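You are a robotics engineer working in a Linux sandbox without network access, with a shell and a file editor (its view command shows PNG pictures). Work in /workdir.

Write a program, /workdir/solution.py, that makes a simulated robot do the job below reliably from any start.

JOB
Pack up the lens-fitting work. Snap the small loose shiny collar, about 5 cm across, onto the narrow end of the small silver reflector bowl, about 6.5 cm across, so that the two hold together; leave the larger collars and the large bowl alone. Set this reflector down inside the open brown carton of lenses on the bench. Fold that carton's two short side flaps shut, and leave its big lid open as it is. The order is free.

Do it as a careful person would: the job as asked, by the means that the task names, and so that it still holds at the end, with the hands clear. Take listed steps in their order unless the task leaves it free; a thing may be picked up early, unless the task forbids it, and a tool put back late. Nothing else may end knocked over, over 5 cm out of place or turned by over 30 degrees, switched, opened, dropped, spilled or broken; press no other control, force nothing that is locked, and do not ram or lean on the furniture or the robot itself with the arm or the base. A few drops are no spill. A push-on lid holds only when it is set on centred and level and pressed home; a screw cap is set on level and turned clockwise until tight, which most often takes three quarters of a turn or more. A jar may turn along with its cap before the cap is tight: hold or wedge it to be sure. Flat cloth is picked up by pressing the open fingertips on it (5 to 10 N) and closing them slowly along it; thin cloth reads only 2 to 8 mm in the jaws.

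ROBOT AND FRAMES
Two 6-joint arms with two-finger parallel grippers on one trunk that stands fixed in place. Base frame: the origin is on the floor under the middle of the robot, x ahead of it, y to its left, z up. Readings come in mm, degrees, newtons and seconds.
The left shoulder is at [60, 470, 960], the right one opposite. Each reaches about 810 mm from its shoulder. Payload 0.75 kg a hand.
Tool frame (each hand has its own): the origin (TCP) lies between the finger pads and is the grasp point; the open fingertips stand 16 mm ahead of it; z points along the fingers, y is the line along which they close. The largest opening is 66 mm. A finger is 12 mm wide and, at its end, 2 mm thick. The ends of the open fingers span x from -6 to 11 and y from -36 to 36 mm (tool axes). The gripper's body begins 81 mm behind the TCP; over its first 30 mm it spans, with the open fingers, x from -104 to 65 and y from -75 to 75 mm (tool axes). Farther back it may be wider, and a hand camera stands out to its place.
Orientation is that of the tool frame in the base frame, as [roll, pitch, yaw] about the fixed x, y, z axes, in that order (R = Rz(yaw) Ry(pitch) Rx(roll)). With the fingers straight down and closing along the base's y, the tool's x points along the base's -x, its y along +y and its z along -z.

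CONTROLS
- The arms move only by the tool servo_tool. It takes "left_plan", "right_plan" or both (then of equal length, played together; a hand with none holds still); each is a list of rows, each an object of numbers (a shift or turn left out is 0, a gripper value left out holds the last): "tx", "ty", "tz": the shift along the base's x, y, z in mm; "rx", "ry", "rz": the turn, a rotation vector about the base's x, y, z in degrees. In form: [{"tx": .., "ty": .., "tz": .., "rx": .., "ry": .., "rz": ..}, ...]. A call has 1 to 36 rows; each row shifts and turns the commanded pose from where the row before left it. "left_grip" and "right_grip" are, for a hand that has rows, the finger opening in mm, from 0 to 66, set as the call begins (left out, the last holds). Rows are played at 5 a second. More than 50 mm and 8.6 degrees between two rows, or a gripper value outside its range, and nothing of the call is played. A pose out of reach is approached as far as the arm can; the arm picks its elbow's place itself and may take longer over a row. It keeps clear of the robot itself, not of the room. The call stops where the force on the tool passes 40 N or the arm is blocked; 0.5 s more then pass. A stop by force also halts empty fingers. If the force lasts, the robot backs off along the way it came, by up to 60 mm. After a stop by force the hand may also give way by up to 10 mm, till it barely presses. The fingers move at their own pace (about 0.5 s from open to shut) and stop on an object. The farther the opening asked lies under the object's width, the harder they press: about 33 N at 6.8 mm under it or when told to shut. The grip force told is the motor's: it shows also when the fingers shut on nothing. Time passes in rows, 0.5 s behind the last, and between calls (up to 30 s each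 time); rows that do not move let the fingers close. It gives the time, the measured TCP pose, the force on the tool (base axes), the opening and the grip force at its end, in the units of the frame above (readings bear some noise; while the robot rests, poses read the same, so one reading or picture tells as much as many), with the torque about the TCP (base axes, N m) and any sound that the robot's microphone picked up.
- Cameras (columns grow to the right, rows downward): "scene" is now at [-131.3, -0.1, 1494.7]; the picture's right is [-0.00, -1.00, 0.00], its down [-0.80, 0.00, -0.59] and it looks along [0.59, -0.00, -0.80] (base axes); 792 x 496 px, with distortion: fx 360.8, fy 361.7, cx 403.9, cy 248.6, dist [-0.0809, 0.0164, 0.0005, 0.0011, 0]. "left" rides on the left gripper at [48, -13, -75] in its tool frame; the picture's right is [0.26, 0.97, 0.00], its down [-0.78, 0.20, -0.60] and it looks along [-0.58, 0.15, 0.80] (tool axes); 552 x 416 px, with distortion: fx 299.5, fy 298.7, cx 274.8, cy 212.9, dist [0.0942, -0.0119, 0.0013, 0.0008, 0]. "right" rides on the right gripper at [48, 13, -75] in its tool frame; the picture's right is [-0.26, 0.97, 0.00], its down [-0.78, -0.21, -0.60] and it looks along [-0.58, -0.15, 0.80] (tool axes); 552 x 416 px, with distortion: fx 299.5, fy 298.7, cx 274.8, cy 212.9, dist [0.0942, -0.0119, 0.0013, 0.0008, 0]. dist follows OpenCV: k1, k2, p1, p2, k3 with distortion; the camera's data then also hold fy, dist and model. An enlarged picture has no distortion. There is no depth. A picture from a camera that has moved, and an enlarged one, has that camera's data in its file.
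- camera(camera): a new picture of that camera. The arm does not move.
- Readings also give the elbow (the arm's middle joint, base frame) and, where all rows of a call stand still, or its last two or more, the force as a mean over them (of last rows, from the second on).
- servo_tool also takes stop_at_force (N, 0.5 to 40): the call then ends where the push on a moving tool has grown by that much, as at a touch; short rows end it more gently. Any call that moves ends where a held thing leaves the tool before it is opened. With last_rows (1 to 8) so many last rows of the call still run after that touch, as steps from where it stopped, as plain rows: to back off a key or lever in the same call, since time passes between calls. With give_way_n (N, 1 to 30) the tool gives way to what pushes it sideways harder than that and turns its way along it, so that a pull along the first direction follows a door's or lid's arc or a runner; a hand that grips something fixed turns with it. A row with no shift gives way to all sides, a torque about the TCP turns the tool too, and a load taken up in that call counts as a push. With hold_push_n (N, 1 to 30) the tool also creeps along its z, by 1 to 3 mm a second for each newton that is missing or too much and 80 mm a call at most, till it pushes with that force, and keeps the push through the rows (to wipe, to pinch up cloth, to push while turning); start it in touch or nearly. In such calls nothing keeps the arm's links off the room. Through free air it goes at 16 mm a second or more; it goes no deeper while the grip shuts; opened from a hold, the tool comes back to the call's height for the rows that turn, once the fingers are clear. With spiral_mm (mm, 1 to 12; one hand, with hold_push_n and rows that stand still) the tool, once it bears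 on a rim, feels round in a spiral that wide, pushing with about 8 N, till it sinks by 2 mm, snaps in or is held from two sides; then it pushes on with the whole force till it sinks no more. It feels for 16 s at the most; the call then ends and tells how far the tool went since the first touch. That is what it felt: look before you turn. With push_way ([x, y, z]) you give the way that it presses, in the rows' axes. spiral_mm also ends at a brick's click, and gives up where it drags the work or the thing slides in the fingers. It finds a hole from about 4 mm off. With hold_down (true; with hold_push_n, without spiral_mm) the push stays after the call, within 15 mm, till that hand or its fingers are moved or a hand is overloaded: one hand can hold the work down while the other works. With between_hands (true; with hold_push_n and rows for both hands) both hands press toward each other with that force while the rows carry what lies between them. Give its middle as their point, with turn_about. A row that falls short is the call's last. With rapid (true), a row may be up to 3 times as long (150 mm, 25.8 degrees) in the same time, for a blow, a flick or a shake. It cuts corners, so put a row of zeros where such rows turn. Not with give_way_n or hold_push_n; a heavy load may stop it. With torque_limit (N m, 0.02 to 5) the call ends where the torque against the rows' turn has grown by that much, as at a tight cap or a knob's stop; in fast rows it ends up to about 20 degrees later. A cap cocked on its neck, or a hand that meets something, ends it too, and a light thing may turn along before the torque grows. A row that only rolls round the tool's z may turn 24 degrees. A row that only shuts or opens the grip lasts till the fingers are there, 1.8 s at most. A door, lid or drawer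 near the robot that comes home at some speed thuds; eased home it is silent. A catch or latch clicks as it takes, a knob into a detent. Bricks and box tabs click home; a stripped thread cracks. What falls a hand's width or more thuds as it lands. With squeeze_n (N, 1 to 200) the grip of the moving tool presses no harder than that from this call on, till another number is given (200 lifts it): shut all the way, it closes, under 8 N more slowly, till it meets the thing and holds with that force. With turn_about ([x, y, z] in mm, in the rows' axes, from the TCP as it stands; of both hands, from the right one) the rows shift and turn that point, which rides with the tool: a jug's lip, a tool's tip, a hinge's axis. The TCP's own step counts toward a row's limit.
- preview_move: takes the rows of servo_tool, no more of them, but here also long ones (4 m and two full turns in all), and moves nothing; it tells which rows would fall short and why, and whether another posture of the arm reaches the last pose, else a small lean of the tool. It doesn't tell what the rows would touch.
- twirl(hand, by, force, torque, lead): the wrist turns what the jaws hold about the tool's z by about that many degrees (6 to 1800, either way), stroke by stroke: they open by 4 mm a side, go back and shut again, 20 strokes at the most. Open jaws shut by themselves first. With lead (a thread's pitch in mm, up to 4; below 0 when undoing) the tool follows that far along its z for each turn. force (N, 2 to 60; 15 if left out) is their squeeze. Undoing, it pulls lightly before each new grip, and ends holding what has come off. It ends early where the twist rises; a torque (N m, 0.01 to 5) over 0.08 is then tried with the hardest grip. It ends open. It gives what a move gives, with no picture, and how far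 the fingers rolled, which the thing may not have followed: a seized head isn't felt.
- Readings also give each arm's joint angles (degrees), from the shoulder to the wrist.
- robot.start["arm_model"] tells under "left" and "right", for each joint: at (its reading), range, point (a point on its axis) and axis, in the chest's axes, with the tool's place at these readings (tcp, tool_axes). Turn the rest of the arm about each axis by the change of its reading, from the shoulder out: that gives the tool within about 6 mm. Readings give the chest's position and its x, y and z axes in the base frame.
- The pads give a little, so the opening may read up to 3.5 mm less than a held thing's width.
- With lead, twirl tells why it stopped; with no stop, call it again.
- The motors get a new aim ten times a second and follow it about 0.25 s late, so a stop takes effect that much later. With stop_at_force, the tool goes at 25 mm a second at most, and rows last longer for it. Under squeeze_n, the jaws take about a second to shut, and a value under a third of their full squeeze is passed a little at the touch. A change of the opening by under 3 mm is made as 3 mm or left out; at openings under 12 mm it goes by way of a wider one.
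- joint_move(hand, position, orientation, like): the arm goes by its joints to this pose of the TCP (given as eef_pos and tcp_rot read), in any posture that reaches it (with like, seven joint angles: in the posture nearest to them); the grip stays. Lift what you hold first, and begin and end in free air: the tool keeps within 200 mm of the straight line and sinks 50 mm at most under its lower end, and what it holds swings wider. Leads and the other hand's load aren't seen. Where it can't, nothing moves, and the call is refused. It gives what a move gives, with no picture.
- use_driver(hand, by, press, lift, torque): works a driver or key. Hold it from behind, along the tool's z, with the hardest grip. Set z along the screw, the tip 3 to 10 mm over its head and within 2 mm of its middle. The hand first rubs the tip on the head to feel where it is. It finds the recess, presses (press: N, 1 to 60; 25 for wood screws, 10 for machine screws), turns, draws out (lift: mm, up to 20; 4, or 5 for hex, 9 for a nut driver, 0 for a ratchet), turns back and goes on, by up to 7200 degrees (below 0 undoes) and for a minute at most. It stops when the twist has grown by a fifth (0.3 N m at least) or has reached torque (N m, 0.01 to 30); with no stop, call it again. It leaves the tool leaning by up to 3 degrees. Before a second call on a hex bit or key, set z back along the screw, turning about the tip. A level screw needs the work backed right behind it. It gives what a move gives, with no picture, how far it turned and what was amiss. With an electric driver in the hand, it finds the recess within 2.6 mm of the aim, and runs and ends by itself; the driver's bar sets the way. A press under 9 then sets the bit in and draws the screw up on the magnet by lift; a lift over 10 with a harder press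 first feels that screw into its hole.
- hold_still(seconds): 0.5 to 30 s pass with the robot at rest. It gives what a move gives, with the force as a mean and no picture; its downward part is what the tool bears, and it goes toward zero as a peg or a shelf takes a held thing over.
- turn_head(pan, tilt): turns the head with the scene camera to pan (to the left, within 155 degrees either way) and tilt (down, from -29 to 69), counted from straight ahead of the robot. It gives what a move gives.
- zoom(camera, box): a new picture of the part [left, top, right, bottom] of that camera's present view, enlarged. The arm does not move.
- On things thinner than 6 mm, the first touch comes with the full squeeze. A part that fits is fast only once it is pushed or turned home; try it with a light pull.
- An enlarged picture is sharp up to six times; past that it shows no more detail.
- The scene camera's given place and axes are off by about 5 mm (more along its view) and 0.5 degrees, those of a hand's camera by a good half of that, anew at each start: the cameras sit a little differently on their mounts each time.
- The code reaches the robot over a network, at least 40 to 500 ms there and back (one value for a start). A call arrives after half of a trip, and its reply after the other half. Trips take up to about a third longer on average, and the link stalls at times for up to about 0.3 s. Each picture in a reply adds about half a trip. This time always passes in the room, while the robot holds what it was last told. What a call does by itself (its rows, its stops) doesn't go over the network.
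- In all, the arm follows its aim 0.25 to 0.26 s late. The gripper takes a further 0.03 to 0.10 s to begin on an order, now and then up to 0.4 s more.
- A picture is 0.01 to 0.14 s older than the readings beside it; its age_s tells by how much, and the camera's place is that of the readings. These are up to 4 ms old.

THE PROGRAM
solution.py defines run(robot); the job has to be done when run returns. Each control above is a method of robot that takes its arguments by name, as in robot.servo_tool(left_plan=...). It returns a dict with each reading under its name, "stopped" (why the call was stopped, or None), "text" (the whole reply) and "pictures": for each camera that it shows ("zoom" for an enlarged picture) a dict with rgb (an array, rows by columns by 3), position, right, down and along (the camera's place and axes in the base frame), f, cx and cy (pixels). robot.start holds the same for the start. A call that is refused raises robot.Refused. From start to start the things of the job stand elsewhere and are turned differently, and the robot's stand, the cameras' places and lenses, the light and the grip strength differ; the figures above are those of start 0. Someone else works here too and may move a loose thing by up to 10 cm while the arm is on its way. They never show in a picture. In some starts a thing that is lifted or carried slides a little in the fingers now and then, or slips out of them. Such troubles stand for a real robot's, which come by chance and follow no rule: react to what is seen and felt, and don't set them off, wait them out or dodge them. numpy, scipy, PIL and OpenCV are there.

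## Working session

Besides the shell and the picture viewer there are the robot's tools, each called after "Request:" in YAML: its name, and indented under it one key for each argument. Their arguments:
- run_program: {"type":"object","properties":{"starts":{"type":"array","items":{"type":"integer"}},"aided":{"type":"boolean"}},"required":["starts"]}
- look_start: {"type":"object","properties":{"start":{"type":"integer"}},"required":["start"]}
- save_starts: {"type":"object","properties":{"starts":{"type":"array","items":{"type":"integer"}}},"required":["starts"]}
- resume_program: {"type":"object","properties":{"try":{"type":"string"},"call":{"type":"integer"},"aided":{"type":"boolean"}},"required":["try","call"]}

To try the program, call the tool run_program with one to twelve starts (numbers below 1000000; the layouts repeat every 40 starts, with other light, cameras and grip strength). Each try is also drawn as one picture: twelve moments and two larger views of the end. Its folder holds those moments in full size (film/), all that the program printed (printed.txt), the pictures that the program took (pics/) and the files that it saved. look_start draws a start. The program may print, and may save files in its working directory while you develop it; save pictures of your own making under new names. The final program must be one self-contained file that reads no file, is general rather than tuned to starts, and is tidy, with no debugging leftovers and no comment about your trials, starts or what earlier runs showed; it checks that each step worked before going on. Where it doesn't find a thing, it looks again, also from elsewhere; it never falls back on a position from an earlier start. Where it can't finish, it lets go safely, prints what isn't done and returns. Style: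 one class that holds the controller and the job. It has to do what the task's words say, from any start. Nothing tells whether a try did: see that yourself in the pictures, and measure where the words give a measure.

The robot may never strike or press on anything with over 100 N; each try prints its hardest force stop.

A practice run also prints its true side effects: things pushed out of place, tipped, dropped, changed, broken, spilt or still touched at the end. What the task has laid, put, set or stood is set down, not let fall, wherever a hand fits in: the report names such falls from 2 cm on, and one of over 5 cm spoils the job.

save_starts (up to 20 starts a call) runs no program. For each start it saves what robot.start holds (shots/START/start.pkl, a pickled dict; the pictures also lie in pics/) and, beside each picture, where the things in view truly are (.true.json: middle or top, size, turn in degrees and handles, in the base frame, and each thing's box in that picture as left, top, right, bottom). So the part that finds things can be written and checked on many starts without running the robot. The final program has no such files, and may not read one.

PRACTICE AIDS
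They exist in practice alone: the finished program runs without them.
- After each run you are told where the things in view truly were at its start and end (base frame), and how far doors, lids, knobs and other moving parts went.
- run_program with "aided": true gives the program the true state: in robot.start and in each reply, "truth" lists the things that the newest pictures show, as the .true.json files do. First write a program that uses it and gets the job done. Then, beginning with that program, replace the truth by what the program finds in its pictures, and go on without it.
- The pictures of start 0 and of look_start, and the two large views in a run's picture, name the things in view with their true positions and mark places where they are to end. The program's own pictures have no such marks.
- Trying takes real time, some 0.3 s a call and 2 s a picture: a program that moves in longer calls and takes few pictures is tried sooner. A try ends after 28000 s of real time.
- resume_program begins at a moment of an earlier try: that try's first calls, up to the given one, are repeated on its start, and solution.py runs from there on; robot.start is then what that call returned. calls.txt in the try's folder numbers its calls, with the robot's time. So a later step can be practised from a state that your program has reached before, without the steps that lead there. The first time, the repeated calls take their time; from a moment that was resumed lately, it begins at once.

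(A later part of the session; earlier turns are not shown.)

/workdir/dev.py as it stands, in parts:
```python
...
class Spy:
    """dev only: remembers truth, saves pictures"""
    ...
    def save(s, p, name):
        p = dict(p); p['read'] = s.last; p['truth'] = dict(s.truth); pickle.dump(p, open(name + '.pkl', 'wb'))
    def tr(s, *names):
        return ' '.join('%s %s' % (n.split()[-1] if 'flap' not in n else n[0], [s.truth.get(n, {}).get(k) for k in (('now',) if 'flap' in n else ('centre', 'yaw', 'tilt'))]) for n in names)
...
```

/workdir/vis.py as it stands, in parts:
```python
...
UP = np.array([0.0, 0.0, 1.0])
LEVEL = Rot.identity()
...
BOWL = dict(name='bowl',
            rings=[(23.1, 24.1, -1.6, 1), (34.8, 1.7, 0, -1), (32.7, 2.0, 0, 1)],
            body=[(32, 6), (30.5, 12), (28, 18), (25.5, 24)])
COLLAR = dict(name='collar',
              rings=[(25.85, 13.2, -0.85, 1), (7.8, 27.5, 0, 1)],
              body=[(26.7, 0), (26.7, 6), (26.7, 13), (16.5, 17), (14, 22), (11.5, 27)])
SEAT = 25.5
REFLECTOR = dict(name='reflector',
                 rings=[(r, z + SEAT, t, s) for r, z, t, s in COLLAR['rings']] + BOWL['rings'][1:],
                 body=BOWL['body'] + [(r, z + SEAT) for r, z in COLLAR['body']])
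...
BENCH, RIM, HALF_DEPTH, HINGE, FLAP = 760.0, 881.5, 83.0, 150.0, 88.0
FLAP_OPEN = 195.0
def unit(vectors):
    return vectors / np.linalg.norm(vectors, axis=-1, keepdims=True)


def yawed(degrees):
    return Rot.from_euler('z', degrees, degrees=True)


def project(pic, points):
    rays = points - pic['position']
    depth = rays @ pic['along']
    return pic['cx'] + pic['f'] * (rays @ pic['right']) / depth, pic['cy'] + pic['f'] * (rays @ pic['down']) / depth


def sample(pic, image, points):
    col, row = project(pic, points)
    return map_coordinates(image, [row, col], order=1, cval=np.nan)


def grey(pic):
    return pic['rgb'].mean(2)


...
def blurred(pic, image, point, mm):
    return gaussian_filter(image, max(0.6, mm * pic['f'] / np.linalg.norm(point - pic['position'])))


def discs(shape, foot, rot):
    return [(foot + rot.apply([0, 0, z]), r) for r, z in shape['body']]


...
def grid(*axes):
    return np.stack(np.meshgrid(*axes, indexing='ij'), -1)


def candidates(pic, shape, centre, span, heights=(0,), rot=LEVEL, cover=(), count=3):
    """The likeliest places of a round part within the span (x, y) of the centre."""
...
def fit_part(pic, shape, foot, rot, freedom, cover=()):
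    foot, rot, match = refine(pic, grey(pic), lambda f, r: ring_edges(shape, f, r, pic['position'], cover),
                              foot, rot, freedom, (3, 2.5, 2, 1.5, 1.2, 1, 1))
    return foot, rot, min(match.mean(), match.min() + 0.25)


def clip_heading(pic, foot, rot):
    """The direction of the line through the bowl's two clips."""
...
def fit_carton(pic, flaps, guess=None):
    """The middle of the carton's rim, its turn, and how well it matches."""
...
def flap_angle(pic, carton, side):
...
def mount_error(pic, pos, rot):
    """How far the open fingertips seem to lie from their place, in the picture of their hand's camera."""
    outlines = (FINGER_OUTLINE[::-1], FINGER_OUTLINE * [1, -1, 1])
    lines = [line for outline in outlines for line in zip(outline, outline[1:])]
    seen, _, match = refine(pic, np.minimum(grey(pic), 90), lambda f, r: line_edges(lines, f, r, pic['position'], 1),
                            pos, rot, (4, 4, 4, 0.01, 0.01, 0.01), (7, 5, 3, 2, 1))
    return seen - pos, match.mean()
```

```bash
cd /workdir && cat > job.py <<'E'


SHOULDER = {'left': np.array([60.0, 470.0, 960.0]), 'right': np.array([60.0, -470.0, 960.0])}
SIDE = {'left': 1, 'right': -1}
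UPPER_ARM, FOREARM, WRIST_TO_TCP = 306.0, 300.0, 200.0
JOINT_PLAY = np.radians([1.9, 0.6])     # what friction swallows when shoulder or elbow reverse
FINGERTIP = np.array([3.0, 0.0, 16.0])  # tool frame
PAD = np.array([3.0, 0.0, 9.0])
OPEN = 66.0
GRIP = {'bowl': (23.0, 10), 'collar': (10.0, 35), 'reflector': (SEAT + 8, 25)}  # pad height, squeeze
HAND_SHAPE = np.vstack(
    [[(x * half, y * (31 + thick), z) for x in (-1, 0, 1) for y in (-1, 1)]
     for z, half, thick in zip(np.linspace(16, -44, 7), np.linspace(7, 27, 7), np.linspace(3, 27, 7))]
    + [grid([-34, 0, 34], [-75, -50, 0, 50, 75], [-81, -111]).reshape(-1, 3)]
    + [[(x, y, z) for x, z in ((54, -62), (65, -73), (-92, -97), (-104, -125)) for y in (-23, 23)]])


def tool(heading, lean=0.0):
    """Fingers down, leaning toward the heading, with the hand's camera on the underside."""
    return Rot.from_euler('ZY', [heading, 180 - lean], degrees=True)


def heading_of(rot):
    across = rot.apply([0, 1, 0])
    return np.degrees(np.arctan2(-across[0], across[1]))


def bearing(hand, point):
    return np.degrees(np.arctan2(*(point - SHOULDER[hand])[1::-1]))


def off_line(heading, line):
    return (heading - line + 90) % 180 - 90


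def posture(hand, pos, rot):
    """The upper arm's lift and the elbow's bend, the elbow's place and the wrist's, for a pose of the tool."""
    wrist = pos - rot.apply([0, 0, WRIST_TO_TCP])
    reach = wrist - SHOULDER[hand]
    span = min(np.linalg.norm(reach), UPPER_ARM + FOREARM - 1)
    lift = (np.arctan2(reach[2], np.hypot(*reach[:2]))
            + np.arccos((UPPER_ARM ** 2 + span ** 2 - FOREARM ** 2) / (2 * UPPER_ARM * span)))
    bend = -np.arccos((span ** 2 - UPPER_ARM ** 2 - FOREARM ** 2) / (2 * UPPER_ARM * FOREARM))
    elbow = SHOULDER[hand] + UPPER_ARM * (unit(reach * [1, 1, 0]) * np.cos(lift) + UP * np.sin(lift))
    return np.array([lift, bend]), elbow, wrist


def comfort(hand, pos, rot):
    """Positive where the arm is neither stretched nor cramped and its wrist is well bent."""
    _, elbow, wrist = posture(hand, pos, rot)
    span = np.linalg.norm(wrist - SHOULDER[hand])
    wrist_bend = np.degrees(np.arccos(unit(wrist - elbow) @ rot.apply(UP)))
    twist = abs((heading_of(rot) - bearing(hand, wrist) + 180) % 360 - 180)
    return min(575 - span, span - 240, 2 * (wrist_bend - 22), 2 * (135 - twist))


class Setback(Exception):
    """A step did not work out."""


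class Packer:
    """Fits the collar to the bowl with the left hand. The carton's opening is beyond that hand's reach,
    so it stands the reflector on the shut left flap, and the right hand takes it from there."""

    def __init__(self, robot):
        self.robot = robot
        self.state = robot.start
        self.slack = {hand: np.zeros(2) for hand in SIDE}
        self.skew = {hand: LEVEL for hand in SIDE}        # true orientation = skew * reading
        self.shift = {hand: np.zeros(3) for hand in SIDE}  # true position = reading + shift
        self.lens = {hand: self.mounted(hand, robot.start['pictures'][hand]) for hand in SIDE}
        self.calibrated = set()
        self.head_shift = np.zeros(3)
        self.carton = None
        self.flaps = {1: FLAP_OPEN, -1: FLAP_OPEN}
        self.places = {}
        self.held = {}
        self.snapped = False

    # ---- moving

    def reading(self, hand):
        return (np.array(self.state[hand + '_eef_pos'], float),
                Rot.from_euler('xyz', self.state[hand + '_tcp_rot'], degrees=True))

    def pose(self, hand):
        pos, rot = self.reading(hand)
        return pos + self.shift[hand], self.skew[hand] * rot

    def play(self, hand, shift, turn=(0, 0, 0), pace=30.0, rest=1, **options):
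        count = min(int(max(np.linalg.norm(shift) / pace, np.linalg.norm(turn) / 7)) + 1, 36 - rest)
        row = dict(zip(('tx', 'ty', 'tz', 'rx', 'ry', 'rz'), (np.r_[shift, turn] / count).tolist()))
        self.state = self.robot.servo_tool(**{hand + '_plan': [row] * count + [{'tx': 0.0}] * rest}, **options)
        self.snapped |= 'snap' in str(self.state.get('heard'))
        if hand in self.held and self.state[hand + '_opening'] < 35:
            raise Setback('the %s slipped out of the %s hand' % (self.held.pop(hand)[0]['name'], hand))

    def step(self, hand, pos, rot, pace=30.0):
        """One straight move, with the play of the joints that have to reverse added to it."""
        pos, rot = pos - self.shift[hand], self.skew[hand].inv() * rot
        here, now = self.reading(hand)
        goal, elbow, wrist = posture(hand, pos, rot)
        need = goal - posture(hand, here, now)[0]
        extra = (np.sign(need) * JOINT_PLAY / 2 - self.slack[hand]) * np.minimum(np.abs(need) / np.radians(0.15), 1)
        axis = unit(np.cross(wrist - SHOULDER[hand], UP))
        shift = pos - here + np.cross(axis, extra[0] * (pos - SHOULDER[hand]) + extra[1] * (pos - elbow))
        self.play(hand, shift, (Rot.from_rotvec(axis * extra.sum()) * rot * now.inv()).as_rotvec(degrees=True), pace)
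        missed = goal - posture(hand, *self.reading(hand))[0]
        self.slack[hand] = np.clip(self.slack[hand] + extra + missed, -JOINT_PLAY / 2, JOINT_PLAY / 2)
        if self.state['stopped']:
            self.slack[hand][:] = 0

    def move(self, hand, pos, rot, within=2.5, pace=30.0):
        for _ in range(5):
            self.step(hand, pos, rot, pace)
            here, now = self.pose(hand)
            miss = max(np.linalg.norm(here - pos), 2 * np.degrees((now * rot.inv()).magnitude()))
            if miss < within:
                return
        if miss > within + 12:
            raise Setback('the %s hand could not get to where it was sent' % hand)

    def rise(self, hand, height, pace=15.0):
        here, now = self.pose(hand)
        if here[2] < height - 5:
            self.move(hand, np.r_[here[:2], height], now, 10, pace)

    def travel(self, hand, pos, rot, height, within=2.5):
        """Up to the height, or higher if the carton is in the way, across, and down to the pose."""
        here, now = self.pose(hand)
        turn = (heading_of(rot) - heading_of(now) + 180) % 360 - 180
        spin = heading_of(rot) - heading_of(now)
        middle = yawed(spin / 2 - turn / 2) * Rot.from_rotvec((rot * now.inv()).as_rotvec() / 2) * now
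        height = max(height, pos[2])
        legs = [(np.r_[here[:2] + share * (pos - here)[:2], 0], between)
                for share, between in ((0, now), (0.25, now), (0.5, middle), (0.75, rot), (1, rot))]
        while self.carton and height < 980 and min(
                self.clearance(at + height * UP, between, hand) for at, between in legs[1:-1]) < 25:
            height += 20
        self.rise(hand, height)
        if abs(spin) > 120:
            self.step(hand, legs[2][0] + max(height, self.pose(hand)[0][2]) * UP, middle)
        if height > pos[2] + 8:
            self.move(hand, np.r_[pos[:2], height], rot, 8)
        self.move(hand, pos, rot, within, 20)

    def touch_down(self, hand, depth):
        """Lower the hand till it no longer follows, which friction cannot fake as it does a force."""
        start, idle = self.pose(hand)[0], 0
        for count in range(int(depth / 2) + 4):
            before = self.pose(hand)[0]
            self.play(hand, np.r_[0.5 * (start - before)[:2], -3], pace=1.6, rest=0)
            here = self.pose(hand)[0]
            idle = idle + 1 if before[2] - here[2] < 1 else 0
            if idle >= (1 if start[2] - here[2] > 4 else 3) or self.state['stopped']:
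                return True
            if start[2] - here[2] > depth:
                break
        return False

    def fingers(self, hand, opening, squeeze=200):
        self.play(hand, np.zeros(3), rest=6, squeeze_n=squeeze, **{hand + '_grip': float(opening)})
        return self.state[hand + '_opening']

    def release(self, hand, opening=OPEN):
        self.held.pop(hand, None)
        self.fingers(hand, opening)

    def park(self, hand):
        self.rise(hand, 980, 25)
        self.travel(hand, np.array([240, 420.0 * SIDE[hand], 1080]), tool(0), 0, 25)

    def at(self, u, v, z):
        """A point given along the carton's depth and length."""
        return self.carton[0] * [1, 1, 0] + self.carton[1].apply([u, v, z])

    def clearance(self, pos, rot, hand=None):
        """The least distance of the hand, and of what it holds, from the carton."""
        points = HAND_SHAPE
        if hand in self.held:
            _, foot, lie = self.held[hand]
            points = np.vstack([points, foot + lie.apply(grid([-25, 25], [-25, 25], [0]).reshape(-1, 3))])
        u, v, z = self.carton[1].inv().apply(pos + rot.apply(points) - self.carton[0]).T
        inside = np.min([HALF_DEPTH - 2 - np.abs(u), HINGE - FLAP - v, HINGE - 2 + v], 0)
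        outside = np.max([u - HALF_DEPTH, -u - HALF_DEPTH + 0.8 * np.minimum(z, 0), np.abs(v) - HINGE], 0)
        aside = np.maximum(inside, outside)
        return np.where(aside > 0, np.hypot(aside, np.maximum(z, 0)), z).min()

    def plan_grip(self, hand, shape, foot, leans=range(0, 46, 5), line=None, spread=45):
        """The best heading and lean for the hand at a part, within the spread of a line; None if none will do."""
        best, choice = -np.inf, None
        others = [place for name, place in self.places.items() if name != shape['name']]
        for lean in leans:
            for heading in bearing(hand, foot) + np.arange(-120, 121, 4):
                rot = tool(heading, lean)
                pos = self.grip_point(shape, foot, rot)
                off = 0 if line is None else abs(off_line(heading, line))
                low = pos + rot.apply(HAND_SHAPE)
                low = low[low[:, 2] < BENCH + 45]
                room = min([self.clearance(pos, rot) - 15, comfort(hand, pos, rot), comfort(hand, pos + 40 * UP, rot)]
                           + [np.linalg.norm((low - place)[:, :2], axis=1).min(initial=200) - 40 for place in others])
                score = min(room, 15) - lean - 0.2 * off - 0.05 * abs(heading - bearing(hand, foot))
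                if room > 0 and off <= spread and score > best:
                    best, choice = score, (heading, lean)
        return choice

    @staticmethod
    def grip_point(shape, foot, rot):
        return foot + GRIP[shape['name']][0] * UP - rot.apply(PAD)

    # ---- seeing

    def mounted(self, hand, pic):
        """A hand camera's data in its tool's frame."""
        pos, rot = self.reading(hand)
        axes = {key: rot.inv().apply(pic[key]) for key in ('right', 'down', 'along')}
        return dict(pic, position=rot.inv().apply(pic['position'] - pos), **axes)

    def camera(self, name):
        """A camera's data, corrected by all that has been learnt about its place."""
        if name == 'scene':
            return dict(self.head, position=self.head['position'] + self.head_shift)
        lens, (pos, rot) = self.lens[name], self.pose(name)
        axes = {key: rot.apply(lens[key]) for key in ('right', 'down', 'along')}
        return dict(lens, position=pos + rot.apply(lens['position']), **axes)

    def picture(self, name, centre, radius):
        """An undistorted picture of what lies within the radius of a point."""
        camera = self.camera(name)
        size = np.array(camera['rgb'].shape[1::-1])
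        half = size * np.clip(radius * camera['f'] / abs((centre - camera['position']) @ camera['along']) / size[1], 0.04, 0.5)
        middle = np.clip(project(camera, centre), half, size - half)
        zoom = self.robot.zoom(camera=name, box=[int(edge) for edge in (*(middle - half), *(middle + half))])['pictures']['zoom']
        return dict(camera, **{key: zoom[key] for key in ('rgb', 'f', 'cx', 'cy')})

    def turn_head(self, pan, tilt):
        self.state = self.robot.turn_head(pan=pan, tilt=tilt)
        self.head = self.robot.camera(camera='scene')['pictures']['scene']

    def find_carton(self):
        """Locate the carton and read its flaps, with both hands parked."""
        for aim in ((8, 50), (-15, 45), (30, 45), (8, 35)):
            if self.carton is None:
                self.turn_head(*aim)
                rough = fit_carton(self.picture('scene', self.head['position'] + self.head['along'], 10), self.flaps)[:2]
            else:
                rough = self.carton
            pic = self.picture('scene', rough[0] - 20 * UP, 190)
            rough = fit_carton(pic, self.flaps, rough)[:2]
            flaps = {side: flap_angle(pic, rough, side) for side in (1, -1)}
            middle, rot, match = fit_carton(pic, flaps, rough)
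            if match > 0.6:
                self.carton, self.flaps = (middle, rot), flaps
                return
            self.carton = None
        raise Setback('the carton was not found')

    def spot(self, shape, centre, span):
        """A part's place as the head sees it, within the span of the centre, or None."""
        pic = self.picture('scene', centre, max(span) + 30)
        rough = [fit_part(pic, shape, foot, LEVEL, (5, 5, 0.01, 0.01, 0.01, 0.01))
                 for foot in candidates(pic, shape, centre, span, count=5)]
        for foot, _, match in sorted(rough, key=lambda fit: -fit[2])[:2]:
            close = self.picture('scene', foot + 15 * UP, 50)
            foot, _, match = fit_part(close, shape, foot, LEVEL, (5, 5, 0.01, 0.01, 0.01, 0.01))
            if match > 0.6:
                self.clips = clip_heading(close, foot, LEVEL) if shape is BOWL else getattr(self, 'clips', None)
                return foot
        return None

    def survey(self, shape):
        """Find a part on the bench: with the head, and failing that with the left hand's camera."""
        for u, v in ((60, 360), (200, 100), (60, 640)):
            foot = self.spot(shape, self.at(u, v, BENCH), (220, 220))
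            if foot is not None:
                self.places[shape['name']] = foot
                return foot
        raise Setback('the %s was not found' % shape['name'])

    def calibrate(self, hand):
        """Correct the place of a hand's camera by its view of the open fingertips."""
        if hand not in self.calibrated and self.state[hand + '_opening'] > OPEN - 0.5:
            pos, rot = self.pose(hand)
            error, match = mount_error(self.picture(hand, pos + rot.apply(FINGERTIP), 40), pos, rot)
            if match > 0.8:
                self.lens[hand]['position'] = self.lens[hand]['position'] - rot.inv().apply(error)
                self.calibrated.add(hand)

    def cover(self, hand):
        """Discs that hide the view of a hand's camera: its fingers and what they hold."""
        pos, rot = self.pose(hand)
        half = self.state[hand + '_opening'] / 2
        cover = [(pos + rot.apply([2, side * (half + radius / 2), z]), radius)
                 for side in (1, -1) for z, radius in ((14, 6), (7, 8), (0, 10), (-10, 14), (-20, 17))]
        if hand in self.held:
            shape, foot, lie = self.held[hand]
            cover += [(centre, radius + 1.5) for centre, radius in discs(shape, pos + rot.apply(foot), rot * lie)]
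        return cover

    def look(self, hand, shape, foot, level=True):
        """Locate a standing part with a hand's camera. As the part's height is known and it stands level,
        this also tells how the hand truly lies."""
        self.calibrate(hand)
        for span in (30, 130):
            pic, cover = self.picture(hand, foot + 15 * UP, span + 28), self.cover(hand)
            freedom = (10, 10, 15) + ((6, 6, 0.01) if level else (0.01, 0.01, 0.01))
            seen, lie, match = max((fit_part(pic, shape, guess, LEVEL, freedom, cover) for guess in
                                    candidates(pic, shape, foot, (span, span), (-10, 0, 10), cover=cover if span < 50 else ())),
                                   key=lambda fit: fit[2])
            self.note('look', hand, shape, pic, seen, lie, match)
            if match > 0.55:
                if shape is BOWL:
                    self.seen_clips = clip_heading(pic, seen, lie)
                pos = self.pose(hand)[0]
                seen = pos + lie.inv().apply(seen - pos)
                self.skew[hand] = lie.inv() * self.skew[hand]
                self.shift[hand] = self.shift[hand] + (foot[2] - seen[2]) * UP
                self.places[shape['name']] = np.r_[seen[:2], foot[2]]
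                return self.places[shape['name']]
        raise Setback('the %s is not where it was seen' % shape['name'])

    def see_held(self, hand, pic):
        """Measure anew how a part lies in the fingers; gives its foot and its turn."""
        shape, foot, lie = self.held[hand]
        pos, rot = self.pose(hand)
        foot, lie, match = fit_part(pic, shape, pos + rot.apply(foot), rot * lie, (3, 3, 3, 5, 5, 0.01))
        self.note('held', hand, shape, pic, foot, lie, match)
        if match < 0.5:
            raise Setback('the %s does not lie right in the fingers' % shape['name'])
        self.held[hand] = shape, rot.inv().apply(foot - pos), rot.inv() * lie
        return foot, lie

    # ---- handling

    def approach(self, hand, shape, foot, rot, level=True):
        """Hover over a part and locate it, following it if it has been moved."""
        for _ in range(4):
            self.travel(hand, self.grip_point(shape, foot, rot) + 42 * UP, rot, foot[2] + 95, 4)
            seen = self.look(hand, shape, foot, level)
            moved, foot = np.linalg.norm(seen - foot), seen
            if moved > 35:
                raise Setback('the %s has been moved' % shape['name'])
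            if moved < 8 and np.degrees((self.pose(hand)[1] * rot.inv()).magnitude()) < 3:
                break
        return foot

    def pick(self, hand, shape, foot, rot, level=True):
        if self.state[hand + '_opening'] < OPEN - 1:
            self.release(hand)
        foot = self.approach(hand, shape, foot, rot, level)
        goal = self.grip_point(shape, foot, rot)
        self.move(hand, goal + 22 * UP, rot, 2.5, 10)
        foot = self.look(hand, shape, foot, level)
        goal = self.grip_point(shape, foot, rot)
        if np.linalg.norm((goal - self.pose(hand)[0])[:2]) > 15:
            raise Setback('the %s has been moved' % shape['name'])
        self.move(hand, goal + 14 * UP, rot, 2.5, 8)
        self.move(hand, goal, rot, 2, 6)
        if not 44 < self.fingers(hand, 0, GRIP[shape['name']][1]) < 63:
            self.release(hand)
            raise Setback('the fingers missed the %s' % shape['name'])
        pos, now = self.pose(hand)
        self.held[hand] = shape, now.inv().apply(foot - pos) * [1, 0, 1], now.inv()
        del self.places[shape['name']]

    def carry(self, hand, foot, heading, height, within=2.5):
        """Bring what the hand holds upright to a place, its foot passing at the height."""
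        _, offset, lie = self.held[hand]
        rot = Rot.align_vectors([UP], [lie.apply(UP)])[0]
        rot = yawed(heading - heading_of(rot)) * rot
        pos = foot - rot.apply(offset)
        self.travel(hand, pos, rot, height + pos[2] - foot[2], within)

    def set_down(self, hand, foot, heading, height, depth=20, opening=OPEN):
        shape = self.held[hand][0]
        self.carry(hand, foot + 10 * UP, heading, height)
        if not self.touch_down(hand, depth):
            raise Setback('nothing bore the %s where it was to stand' % shape['name'])
        pos, rot = self.pose(hand)
        self.places[shape['name']] = np.r_[(pos + rot.apply(self.held[hand][1]))[:2], foot[2]]
        self.release(hand, opening)
        self.rise(hand, pos[2] + 45, 8)
        return self.places[shape['name']]

    def free_spot(self, near):
        """A bare piece of bench where the left hand can work upright, close to a point."""
        pic = self.picture('scene', self.at(60, 380, BENCH), 200)
        image = np.log(blurred(pic, grey(pic), near, 1.5) + 10)
        busy = np.hypot(*np.gradient(image)) * pic['f'] / np.linalg.norm(near - pic['position'])
        area = grid(np.arange(-60, 61, 3), np.arange(-60, 61, 3), [0]).reshape(-1, 3)
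        area = area[np.linalg.norm(area, axis=1) < 60]
        spots = [self.at(u, v, BENCH) for u in range(-20, 141, 10) for v in range(300, 521, 10)]
        return min(spots, key=lambda spot: 2e4 * np.maximum(np.nan_to_num(sample(pic, busy, spot + area), nan=1) - 0.03, 0).mean() * 20
                   + 10 * max(-self.handiness(spot) + 30, 0) + np.linalg.norm(spot - near))

    def handiness(self, foot):
        """Positive where the left hand can work upright at any heading."""
        span = np.linalg.norm((foot - SHOULDER['left'])[:2])
        return min(520 - span, span - 330, self.carton[1].inv().apply(foot - self.carton[0])[1] - HINGE - 150)

    def bring_near(self, shape, foot):
        """Move a part to where the left hand can work on it upright."""
        spot = self.free_spot(foot)
        clips = self.clips if shape is BOWL else None
        grip = self.plan_grip('left', shape, foot, line=clips) or self.plan_grip('left', shape, foot)
        if grip is None:
            raise Setback('the %s is out of reach' % shape['name'])
        self.pick('left', shape, foot, tool(*grip), shape is BOWL)
        offset = 0 if clips is None else off_line(grip[0], clips)
        self.clips = bearing('left', spot)
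        return self.set_down('left', spot, bearing('left', spot) + offset, BENCH + 45)

    # ---- the job

    def register_head(self):
        """Let head and left hand look at the collar, to bring the head's view into the arms' frame."""
        foot = self.survey(COLLAR)
        rot = tool(*(self.plan_grip('left', COLLAR, foot) or (bearing('left', foot), 40)))
        self.travel('left', self.grip_point(COLLAR, foot, rot) + 70 * UP, rot, 960, 5)
        felt = self.look('left', COLLAR, foot)
        self.park('left')
        seen = self.spot(COLLAR, felt, (40, 40))
        if seen is None:
            raise Setback('the collar has been moved')
        self.head_shift += felt - seen
        self.carton = self.carton[0] + felt - seen, self.carton[1]

    def fold(self, hand):
        """Lift a flap from below with the shut fingers laid flat, follow its arc and press it lightly home."""
        side = SIDE[hand]
        heading = self.carton[1].as_euler('xyz', degrees=True)[2] + (-12 if side > 0 else 90)

        def stance(angle, radius):
            rot = tool(heading, np.interp(angle, [0, 180], [40, 78]))
            tip = self.at(-38, side * (HINGE - radius * np.cos(np.radians(angle))), RIM + radius * np.sin(np.radians(angle)))
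            return tip - rot.apply(FINGERTIP), rot

        self.fingers(hand, 0, 5)
        start = min(self.flaps[side] + 25, 216)
        behind, rot = stance(start, 74)
        self.travel(hand, behind - yawed(heading).apply([65 * (start > 150), 0, 0]), rot, 1000 if start < 170 else 970, 5)
        self.move(hand, behind, rot, 5, 15)
        for angle in np.linspace(start, 22, int(start / 20) + 1)[1:]:
            self.step(hand, *stance(angle, 62), 10)
        self.touch_down(hand, 35)
        self.park(hand)
        self.find_carton()
        if self.flaps[side] > 10:
            raise Setback('the %s flap is not shut' % hand)

    def line_up(self, bowl):
        """Lower the held collar between the bowl's clips, steering by the picture of both."""
        for height in (48, 41, 37, 35, 34.5, 34.5, 34.5, 34.5, 34.5, 34.5):
            bowl, error, above = self.steer(bowl, height)
            if above < 37 and np.linalg.norm(error) < 0.5:
                return bowl
        raise Setback('the collar could not be centred over the bowl')

    def steer(self, bowl, height):
        pic = self.picture('left', bowl + 30 * UP, 45)
        foot, lie = self.see_held('left', pic)
        bowl, _, match = fit_part(pic, dict(BOWL, rings=BOWL['rings'][1:]), bowl, LEVEL, (4, 4, 0.02, 0.01, 0.01, 0.01), self.cover('left'))
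        self.note('steer', 'left', BOWL, pic, bowl, LEVEL, match)
        if match < 0.5:
            raise Setback('the bowl has been moved')
        error, above = (bowl - foot)[:2], foot[2] - bowl[2]
        self.note('   err', error, above)
        if not (above < 37 and np.linalg.norm(error) < 0.5):
            pos, rot = self.pose('left')
            level = Rot.align_vectors([UP], [lie.apply(UP)])[0] if above > 44 else LEVEL
            self.step('left', bowl + min(height, max(above - 0.5, 34)) * UP + level.apply(pos - foot), level * rot, 4)
        return bowl, error, above

    def press_home(self):
        """Push the collar straight down till it is heard to snap, then ease off."""
        start, pushed = self.pose('left')[0], 0.0
        while not self.snapped and pushed < 45:
            before = self.pose('left')[0]
            self.play('left', np.r_[0.7 * (start - before)[:2], -3], pace=1.6, rest=0)
            self.note('   press', self.pose('left')[0] - start, self.state['left_contact_force'])
            if self.state['stopped']:
                return
            pushed += 3 - (before - self.pose('left')[0])[2]
        self.play('left', max(pushed - 6, 0) * UP, pace=5)

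    def assemble(self):
        bowl, collar = self.survey(BOWL), self.survey(COLLAR)
        if self.handiness(bowl) < 0:
            bowl = self.bring_near(BOWL, bowl)
        grip = self.plan_grip('left', REFLECTOR | {'name': 'bowl'}, bowl, [0], self.clips, 20)
        if grip is None:
            raise Setback('there is no room to work at the bowl')
        bowl = self.approach('left', BOWL, bowl, tool(grip[0]))
        self.note('clips', self.clips, self.seen_clips)
        heading = grip[0]
        reach = self.plan_grip('left', COLLAR, collar, [0], heading, 90)
        self.pick('left', COLLAR, collar, tool(*reach), level=False)
        self.carry('left', bowl + yawed(heading).apply([-42, 0, 60]), heading, BENCH + 45, 4)
        bowl = self.look('left', BOWL, bowl)
        self.carry('left', bowl + 54 * UP, heading, 0)
        bowl = self.line_up(bowl)
        self.press_home()
        self.release('left')
        self.rise('left', BENCH + 90, 8)
        self.places = {'reflector': bowl}
        if not self.snapped:
            raise Setback('the collar did not snap on')

    def hand_over(self):
        """Stand the reflector on the shut left flap, turned so that both hands' fingers miss its clips."""
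        foot, shelf = self.places['reflector'], self.at(-15, HINGE - FLAP + 32, RIM + 1)
        left, right = self.plan_grip('left', REFLECTOR, shelf), self.plan_grip('right', REFLECTOR, shelf)
        if not (left and right):
            raise Setback('the flap is out of reach')
        offset = off_line(left[0], right[0]) / 2
        grip = self.plan_grip('left', REFLECTOR, foot, [left[1]], self.clips + offset, 15)
        self.note('plan', left, right, offset, grip)
        self.pick('left', REFLECTOR, foot, tool(*grip))
        self.rise('left', self.pose('left')[0][2] + 20, 8)
        self.see_held('left', self.picture('left', self.pose('left')[0], 55))
        self.set_down('left', shelf, left[0], RIM + 25)
        self.clips = left[0] - off_line(grip[0], self.clips)
        self.park('left')

    def stow(self):
        """Take the reflector off the flap with the right hand and stand it on the lenses."""
        foot = self.spot(REFLECTOR, self.at(0, HINGE - FLAP / 2, RIM + 1), (60, 50))
        if foot is None:
            raise Setback('the reflector is not on the flap')
        heading, lean = self.plan_grip('right', REFLECTOR, foot, line=self.clips, spread=50)
        rot = tool(heading, lean)
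        self.travel('right', self.grip_point(REFLECTOR, foot, rot) + 50 * UP, rot, 1000, 4)
        self.shift['right'] = self.shift['right'] + foot - self.look('right', REFLECTOR, foot)
        self.pick('right', REFLECTOR, foot, rot)
        self.rise('right', self.pose('right')[0][2] + 20, 8)
        self.see_held('right', self.picture('right', self.pose('right')[0], 55))
        options = [(self.at(u, v, BENCH + 28), heading) for u in range(-20, 31, 5) for v in range(-60, -9, 10)
                   for heading in range(-40, 141, 10)]

        def merit(option):
            rot = tool(option[1], lean)
            pos = self.grip_point(REFLECTOR, option[0], rot)
            return min(self.clearance(pos, rot, 'right'), comfort('right', pos, rot))

        spot, heading = max(options, key=merit)
        self.note('stow', self.carton[1].inv().apply(spot - self.carton[0]), heading, lean, merit((spot, heading)))
        self.set_down('right', spot + 18 * UP, heading, RIM + 25, 55, 61)
        self.park('right')

    def note(self, *args):
        pass

    def run(self):
        self.park('left')
        self.park('right')
        self.find_carton()
        self.register_head()
        self.fold('left')
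        self.assemble()
        self.hand_over()
        self.stow()
        self.find_carton()
        self.fold('right')
E
cat >> dev.py <<'E'
class Traced(Packer):
    k = 0
    def note(s, tag, *a):
        if tag in ('look', 'held', 'steer'):
            hand, shape, pic, foot, lie, match = a
            if tag != 'steer': s.k += 1
            s.robot.save(dict(pic, fit=(foot, lie.as_rotvec(), match), shape=shape['name'], pose=(s.pose(hand)[0], s.pose(hand)[1].as_rotvec()), opening=s.state[hand + '_opening']), '%02d_%s_%s' % (s.k, tag, shape['name']))
            print('#%d' % s.robot.n, s.k, tag, shape['name'], foot, lie.as_rotvec(degrees=True)[:2], '%.2f' % match, '|', s.robot.tr('reflector ' + ('collar' if shape is COLLAR else 'bowl')))
        else: print('#%d' % s.robot.n, tag, *[round(x, 1) if isinstance(x, float) else x for x in a])
    def picture(s, name, centre, radius):
        pic = super().picture(name, centre, radius)
        if name == 'scene': s.robot.save(pic, 'h%03d_r%d' % (s.robot.n, radius))
        return pic
def run(robot):
    robot = Spy(robot); P = Traced(robot)
    try: P.run()
    except Setback as e: print('SETBACK', e)
    print('head', P.head_shift, 'flaps', P.flaps, 'skew', [P.skew[h].as_rotvec(degrees=True) for h in SIDE], P.shift)
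E
cat vis.py job.py dev.py > solution.py; python3 -c "
exec(open('solution.py').read())
print(tool(20,30).apply([0,0,1]), tool(20,30).apply([1,0,0]), heading_of(tool(20,30)))"
```

```text
[ 0.5  0.2 -0.9] [-0.8 -0.3 -0.5] 19.999999999999996
```

Request:
run_program:
  starts: [0]
  aided: true

```text
start 0: the program ran to its end; ended at 95 s after 56 calls; force stops 0; side effects: none; picture: runs/015_start0/film.png
truly, at the start (base frame, mm): reflector bowl middle [622.0, 203.0, 776.0], turned 97.0 degrees; lens carton top [462.0, -68.0, 764.0], turned -90.0 degrees; right dust flap middle [428.0, -255.0, 870.0], turned to 196.1 degrees (shut 0.0, open 190.0); left dust flap middle [495.0, 121.0, 869.0], turned to 193.4 degrees (shut 0.0, open 190.0); lens carton lid middle [330.0, -44.0, 819.0], turned to 232.2 degrees (shut 0.0, open 190.0); lens middle [405.0, -134.0, 790.0], turned -83.0 degrees; lens middle [407.0, -134.0, 787.0], turned -76.0 degrees; lens middle [407.0, -135.0, 784.0], turned -87.0 degrees; lens middle [389.0, -179.0, 779.0], turned -59.0 degrees; lens middle [405.0, -134.0, 781.0], turned -23.0 degrees; lens middle [406.0, -135.0, 778.0], turned -66.0 degrees; lens middle [415.0, -85.0, 787.0], turned -73.0 degrees; lens middle [406.0, -133.0, 775.0], turned -82.0 degrees; lens middle [415.0, -87.0, 784.0], turned -78.0 degrees; lens middle [416.0, -85.0, 781.0], turned -77.0 degrees; lens middle [415.0, -86.0, 778.0], turned -4.0 degrees
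truly, at the end (base frame, mm): reflector bowl middle [622.0, 203.0, 776.0], turned 97.0 degrees; right dust flap middle [428.0, -255.0, 870.0], turned to 196.6 degrees (shut 0.0, open 190.0); left dust flap middle [480.0, 39.0, 890.0], turned to 13.4 degrees (shut 0.0, open 190.0); reflector collar middle [460.0, 260.0, 774.0], turned -90.0 degrees; tissue paper middle [488.0, -20.0, 782.0], its own corners [[432.0, -7.0, 778.0], [463.0, -66.0, 799.0], [545.0, -35.0, 784.0], [514.0, 29.0, 774.0]], 99% lying open; tissue paper middle [494.0, -26.0, 790.0], its own corners [[489.0, 25.0, 788.0], [442.0, -23.0, 790.0], [500.0, -75.0, 793.0], [546.0, -30.0, 785.0]], 99% lying open; tissue paper middle [487.0, -25.0, 786.0], its own corners [[444.0, 13.0, 784.0], [438.0, -47.0, 800.0], [531.0, -63.0, 790.0], [538.0, 1.0, 785.0]], 96% lying open; right direction switch middle [504.0, -418.0, 1143.0], slid to -0.0 (shut 0.0, open 10.0); electric screwdriver middle [526.0, -405.0, 1085.0], turned -60.0 degrees; large reflector collar middle [712.0, 483.0, 780.0], turned -28.0 degrees; right start lever middle [538.0, -426.0, 1057.0], turned to -0.0 degrees (shut 0.0, open 4.0); right torque collar middle [525.0, -405.0, 971.0], turned to 60.0 degrees (shut 0.0, open 200.0); lens carton middle [462.0, -68.0, 820.0], turned -100.0 degrees; right driver bit middle [524.0, -405.0, 917.0], turned to -0.0 degrees (shut 0.0, open 360.0); tissue paper middle [470.0, -110.0, 793.0], its own corners [[427.0, -94.0, 793.0], [444.0, -148.0, 792.0], [512.0, -126.0, 791.0], [495.0, -72.0, 793.0]], 100% lying open; lens carton lid middle [330.0, -44.0, 819.0], turned to 232.5 degrees (shut 0.0, open 190.0)
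truly, parts that move: right dust flap turns from 0 (shut) to 190 (open) degrees: 196.1 at the start, 196.1 to 196.6 on the way, 196.6 at the end; left dust flap turns from 0 (shut) to 190 (open) degrees: 193.4 at the start, 13.4 to 193.4 on the way, 13.4 at the end; lens carton lid turns from 0 (shut) to 190 (open) degrees: 232.2 at the start, 232.2 to 232.5 on the way, 232.5 at the end; right direction switch slides from 0 (shut) to 10 (open) mm: -0 at the start, -0 to -0 on the way, -0 at the end; right torque collar turns from 0 (shut) to 200 (open) degrees: 60 at the start, 60 to 60 on the way, 60 at the end; right driver bit turns from 0 (shut) to 360 (open) degrees: -0 at the start, -0 to -0 on the way, -0 at the end; right start lever turns from 0 (shut) to 4 (open) degrees: -0 at the start, -0 to -0 on the way, -0 at the end
#16 1 look collar [461.7 261.5 762.1] [-0.4 -1.8] 0.57 | collar [[460.0, 260.0, 774.0], -90.0, 0]
#55 2 look bowl [621.3 201.5 758.2] [ 1.8 -0.4] 0.49 | bowl [[622.0, 203.0, 776.0], 97.0, 0]
#56 3 look bowl [621.4 201.4 758.4] [ 1.8 -0.1] 0.46 | bowl [[622.0, 203.0, 776.0], 97.0, 0]
SETBACK the bowl is not where it was seen
head [-14.1   1.2   0. ] flaps {1: 10.0, -1: 195.0} skew [array([ 0.4,  1.8, -0. ]), array([0., 0., 0.])] {'left': array([ 0. ,  0. , -2.6]), 'right': array([0., 0., 0.])}
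```

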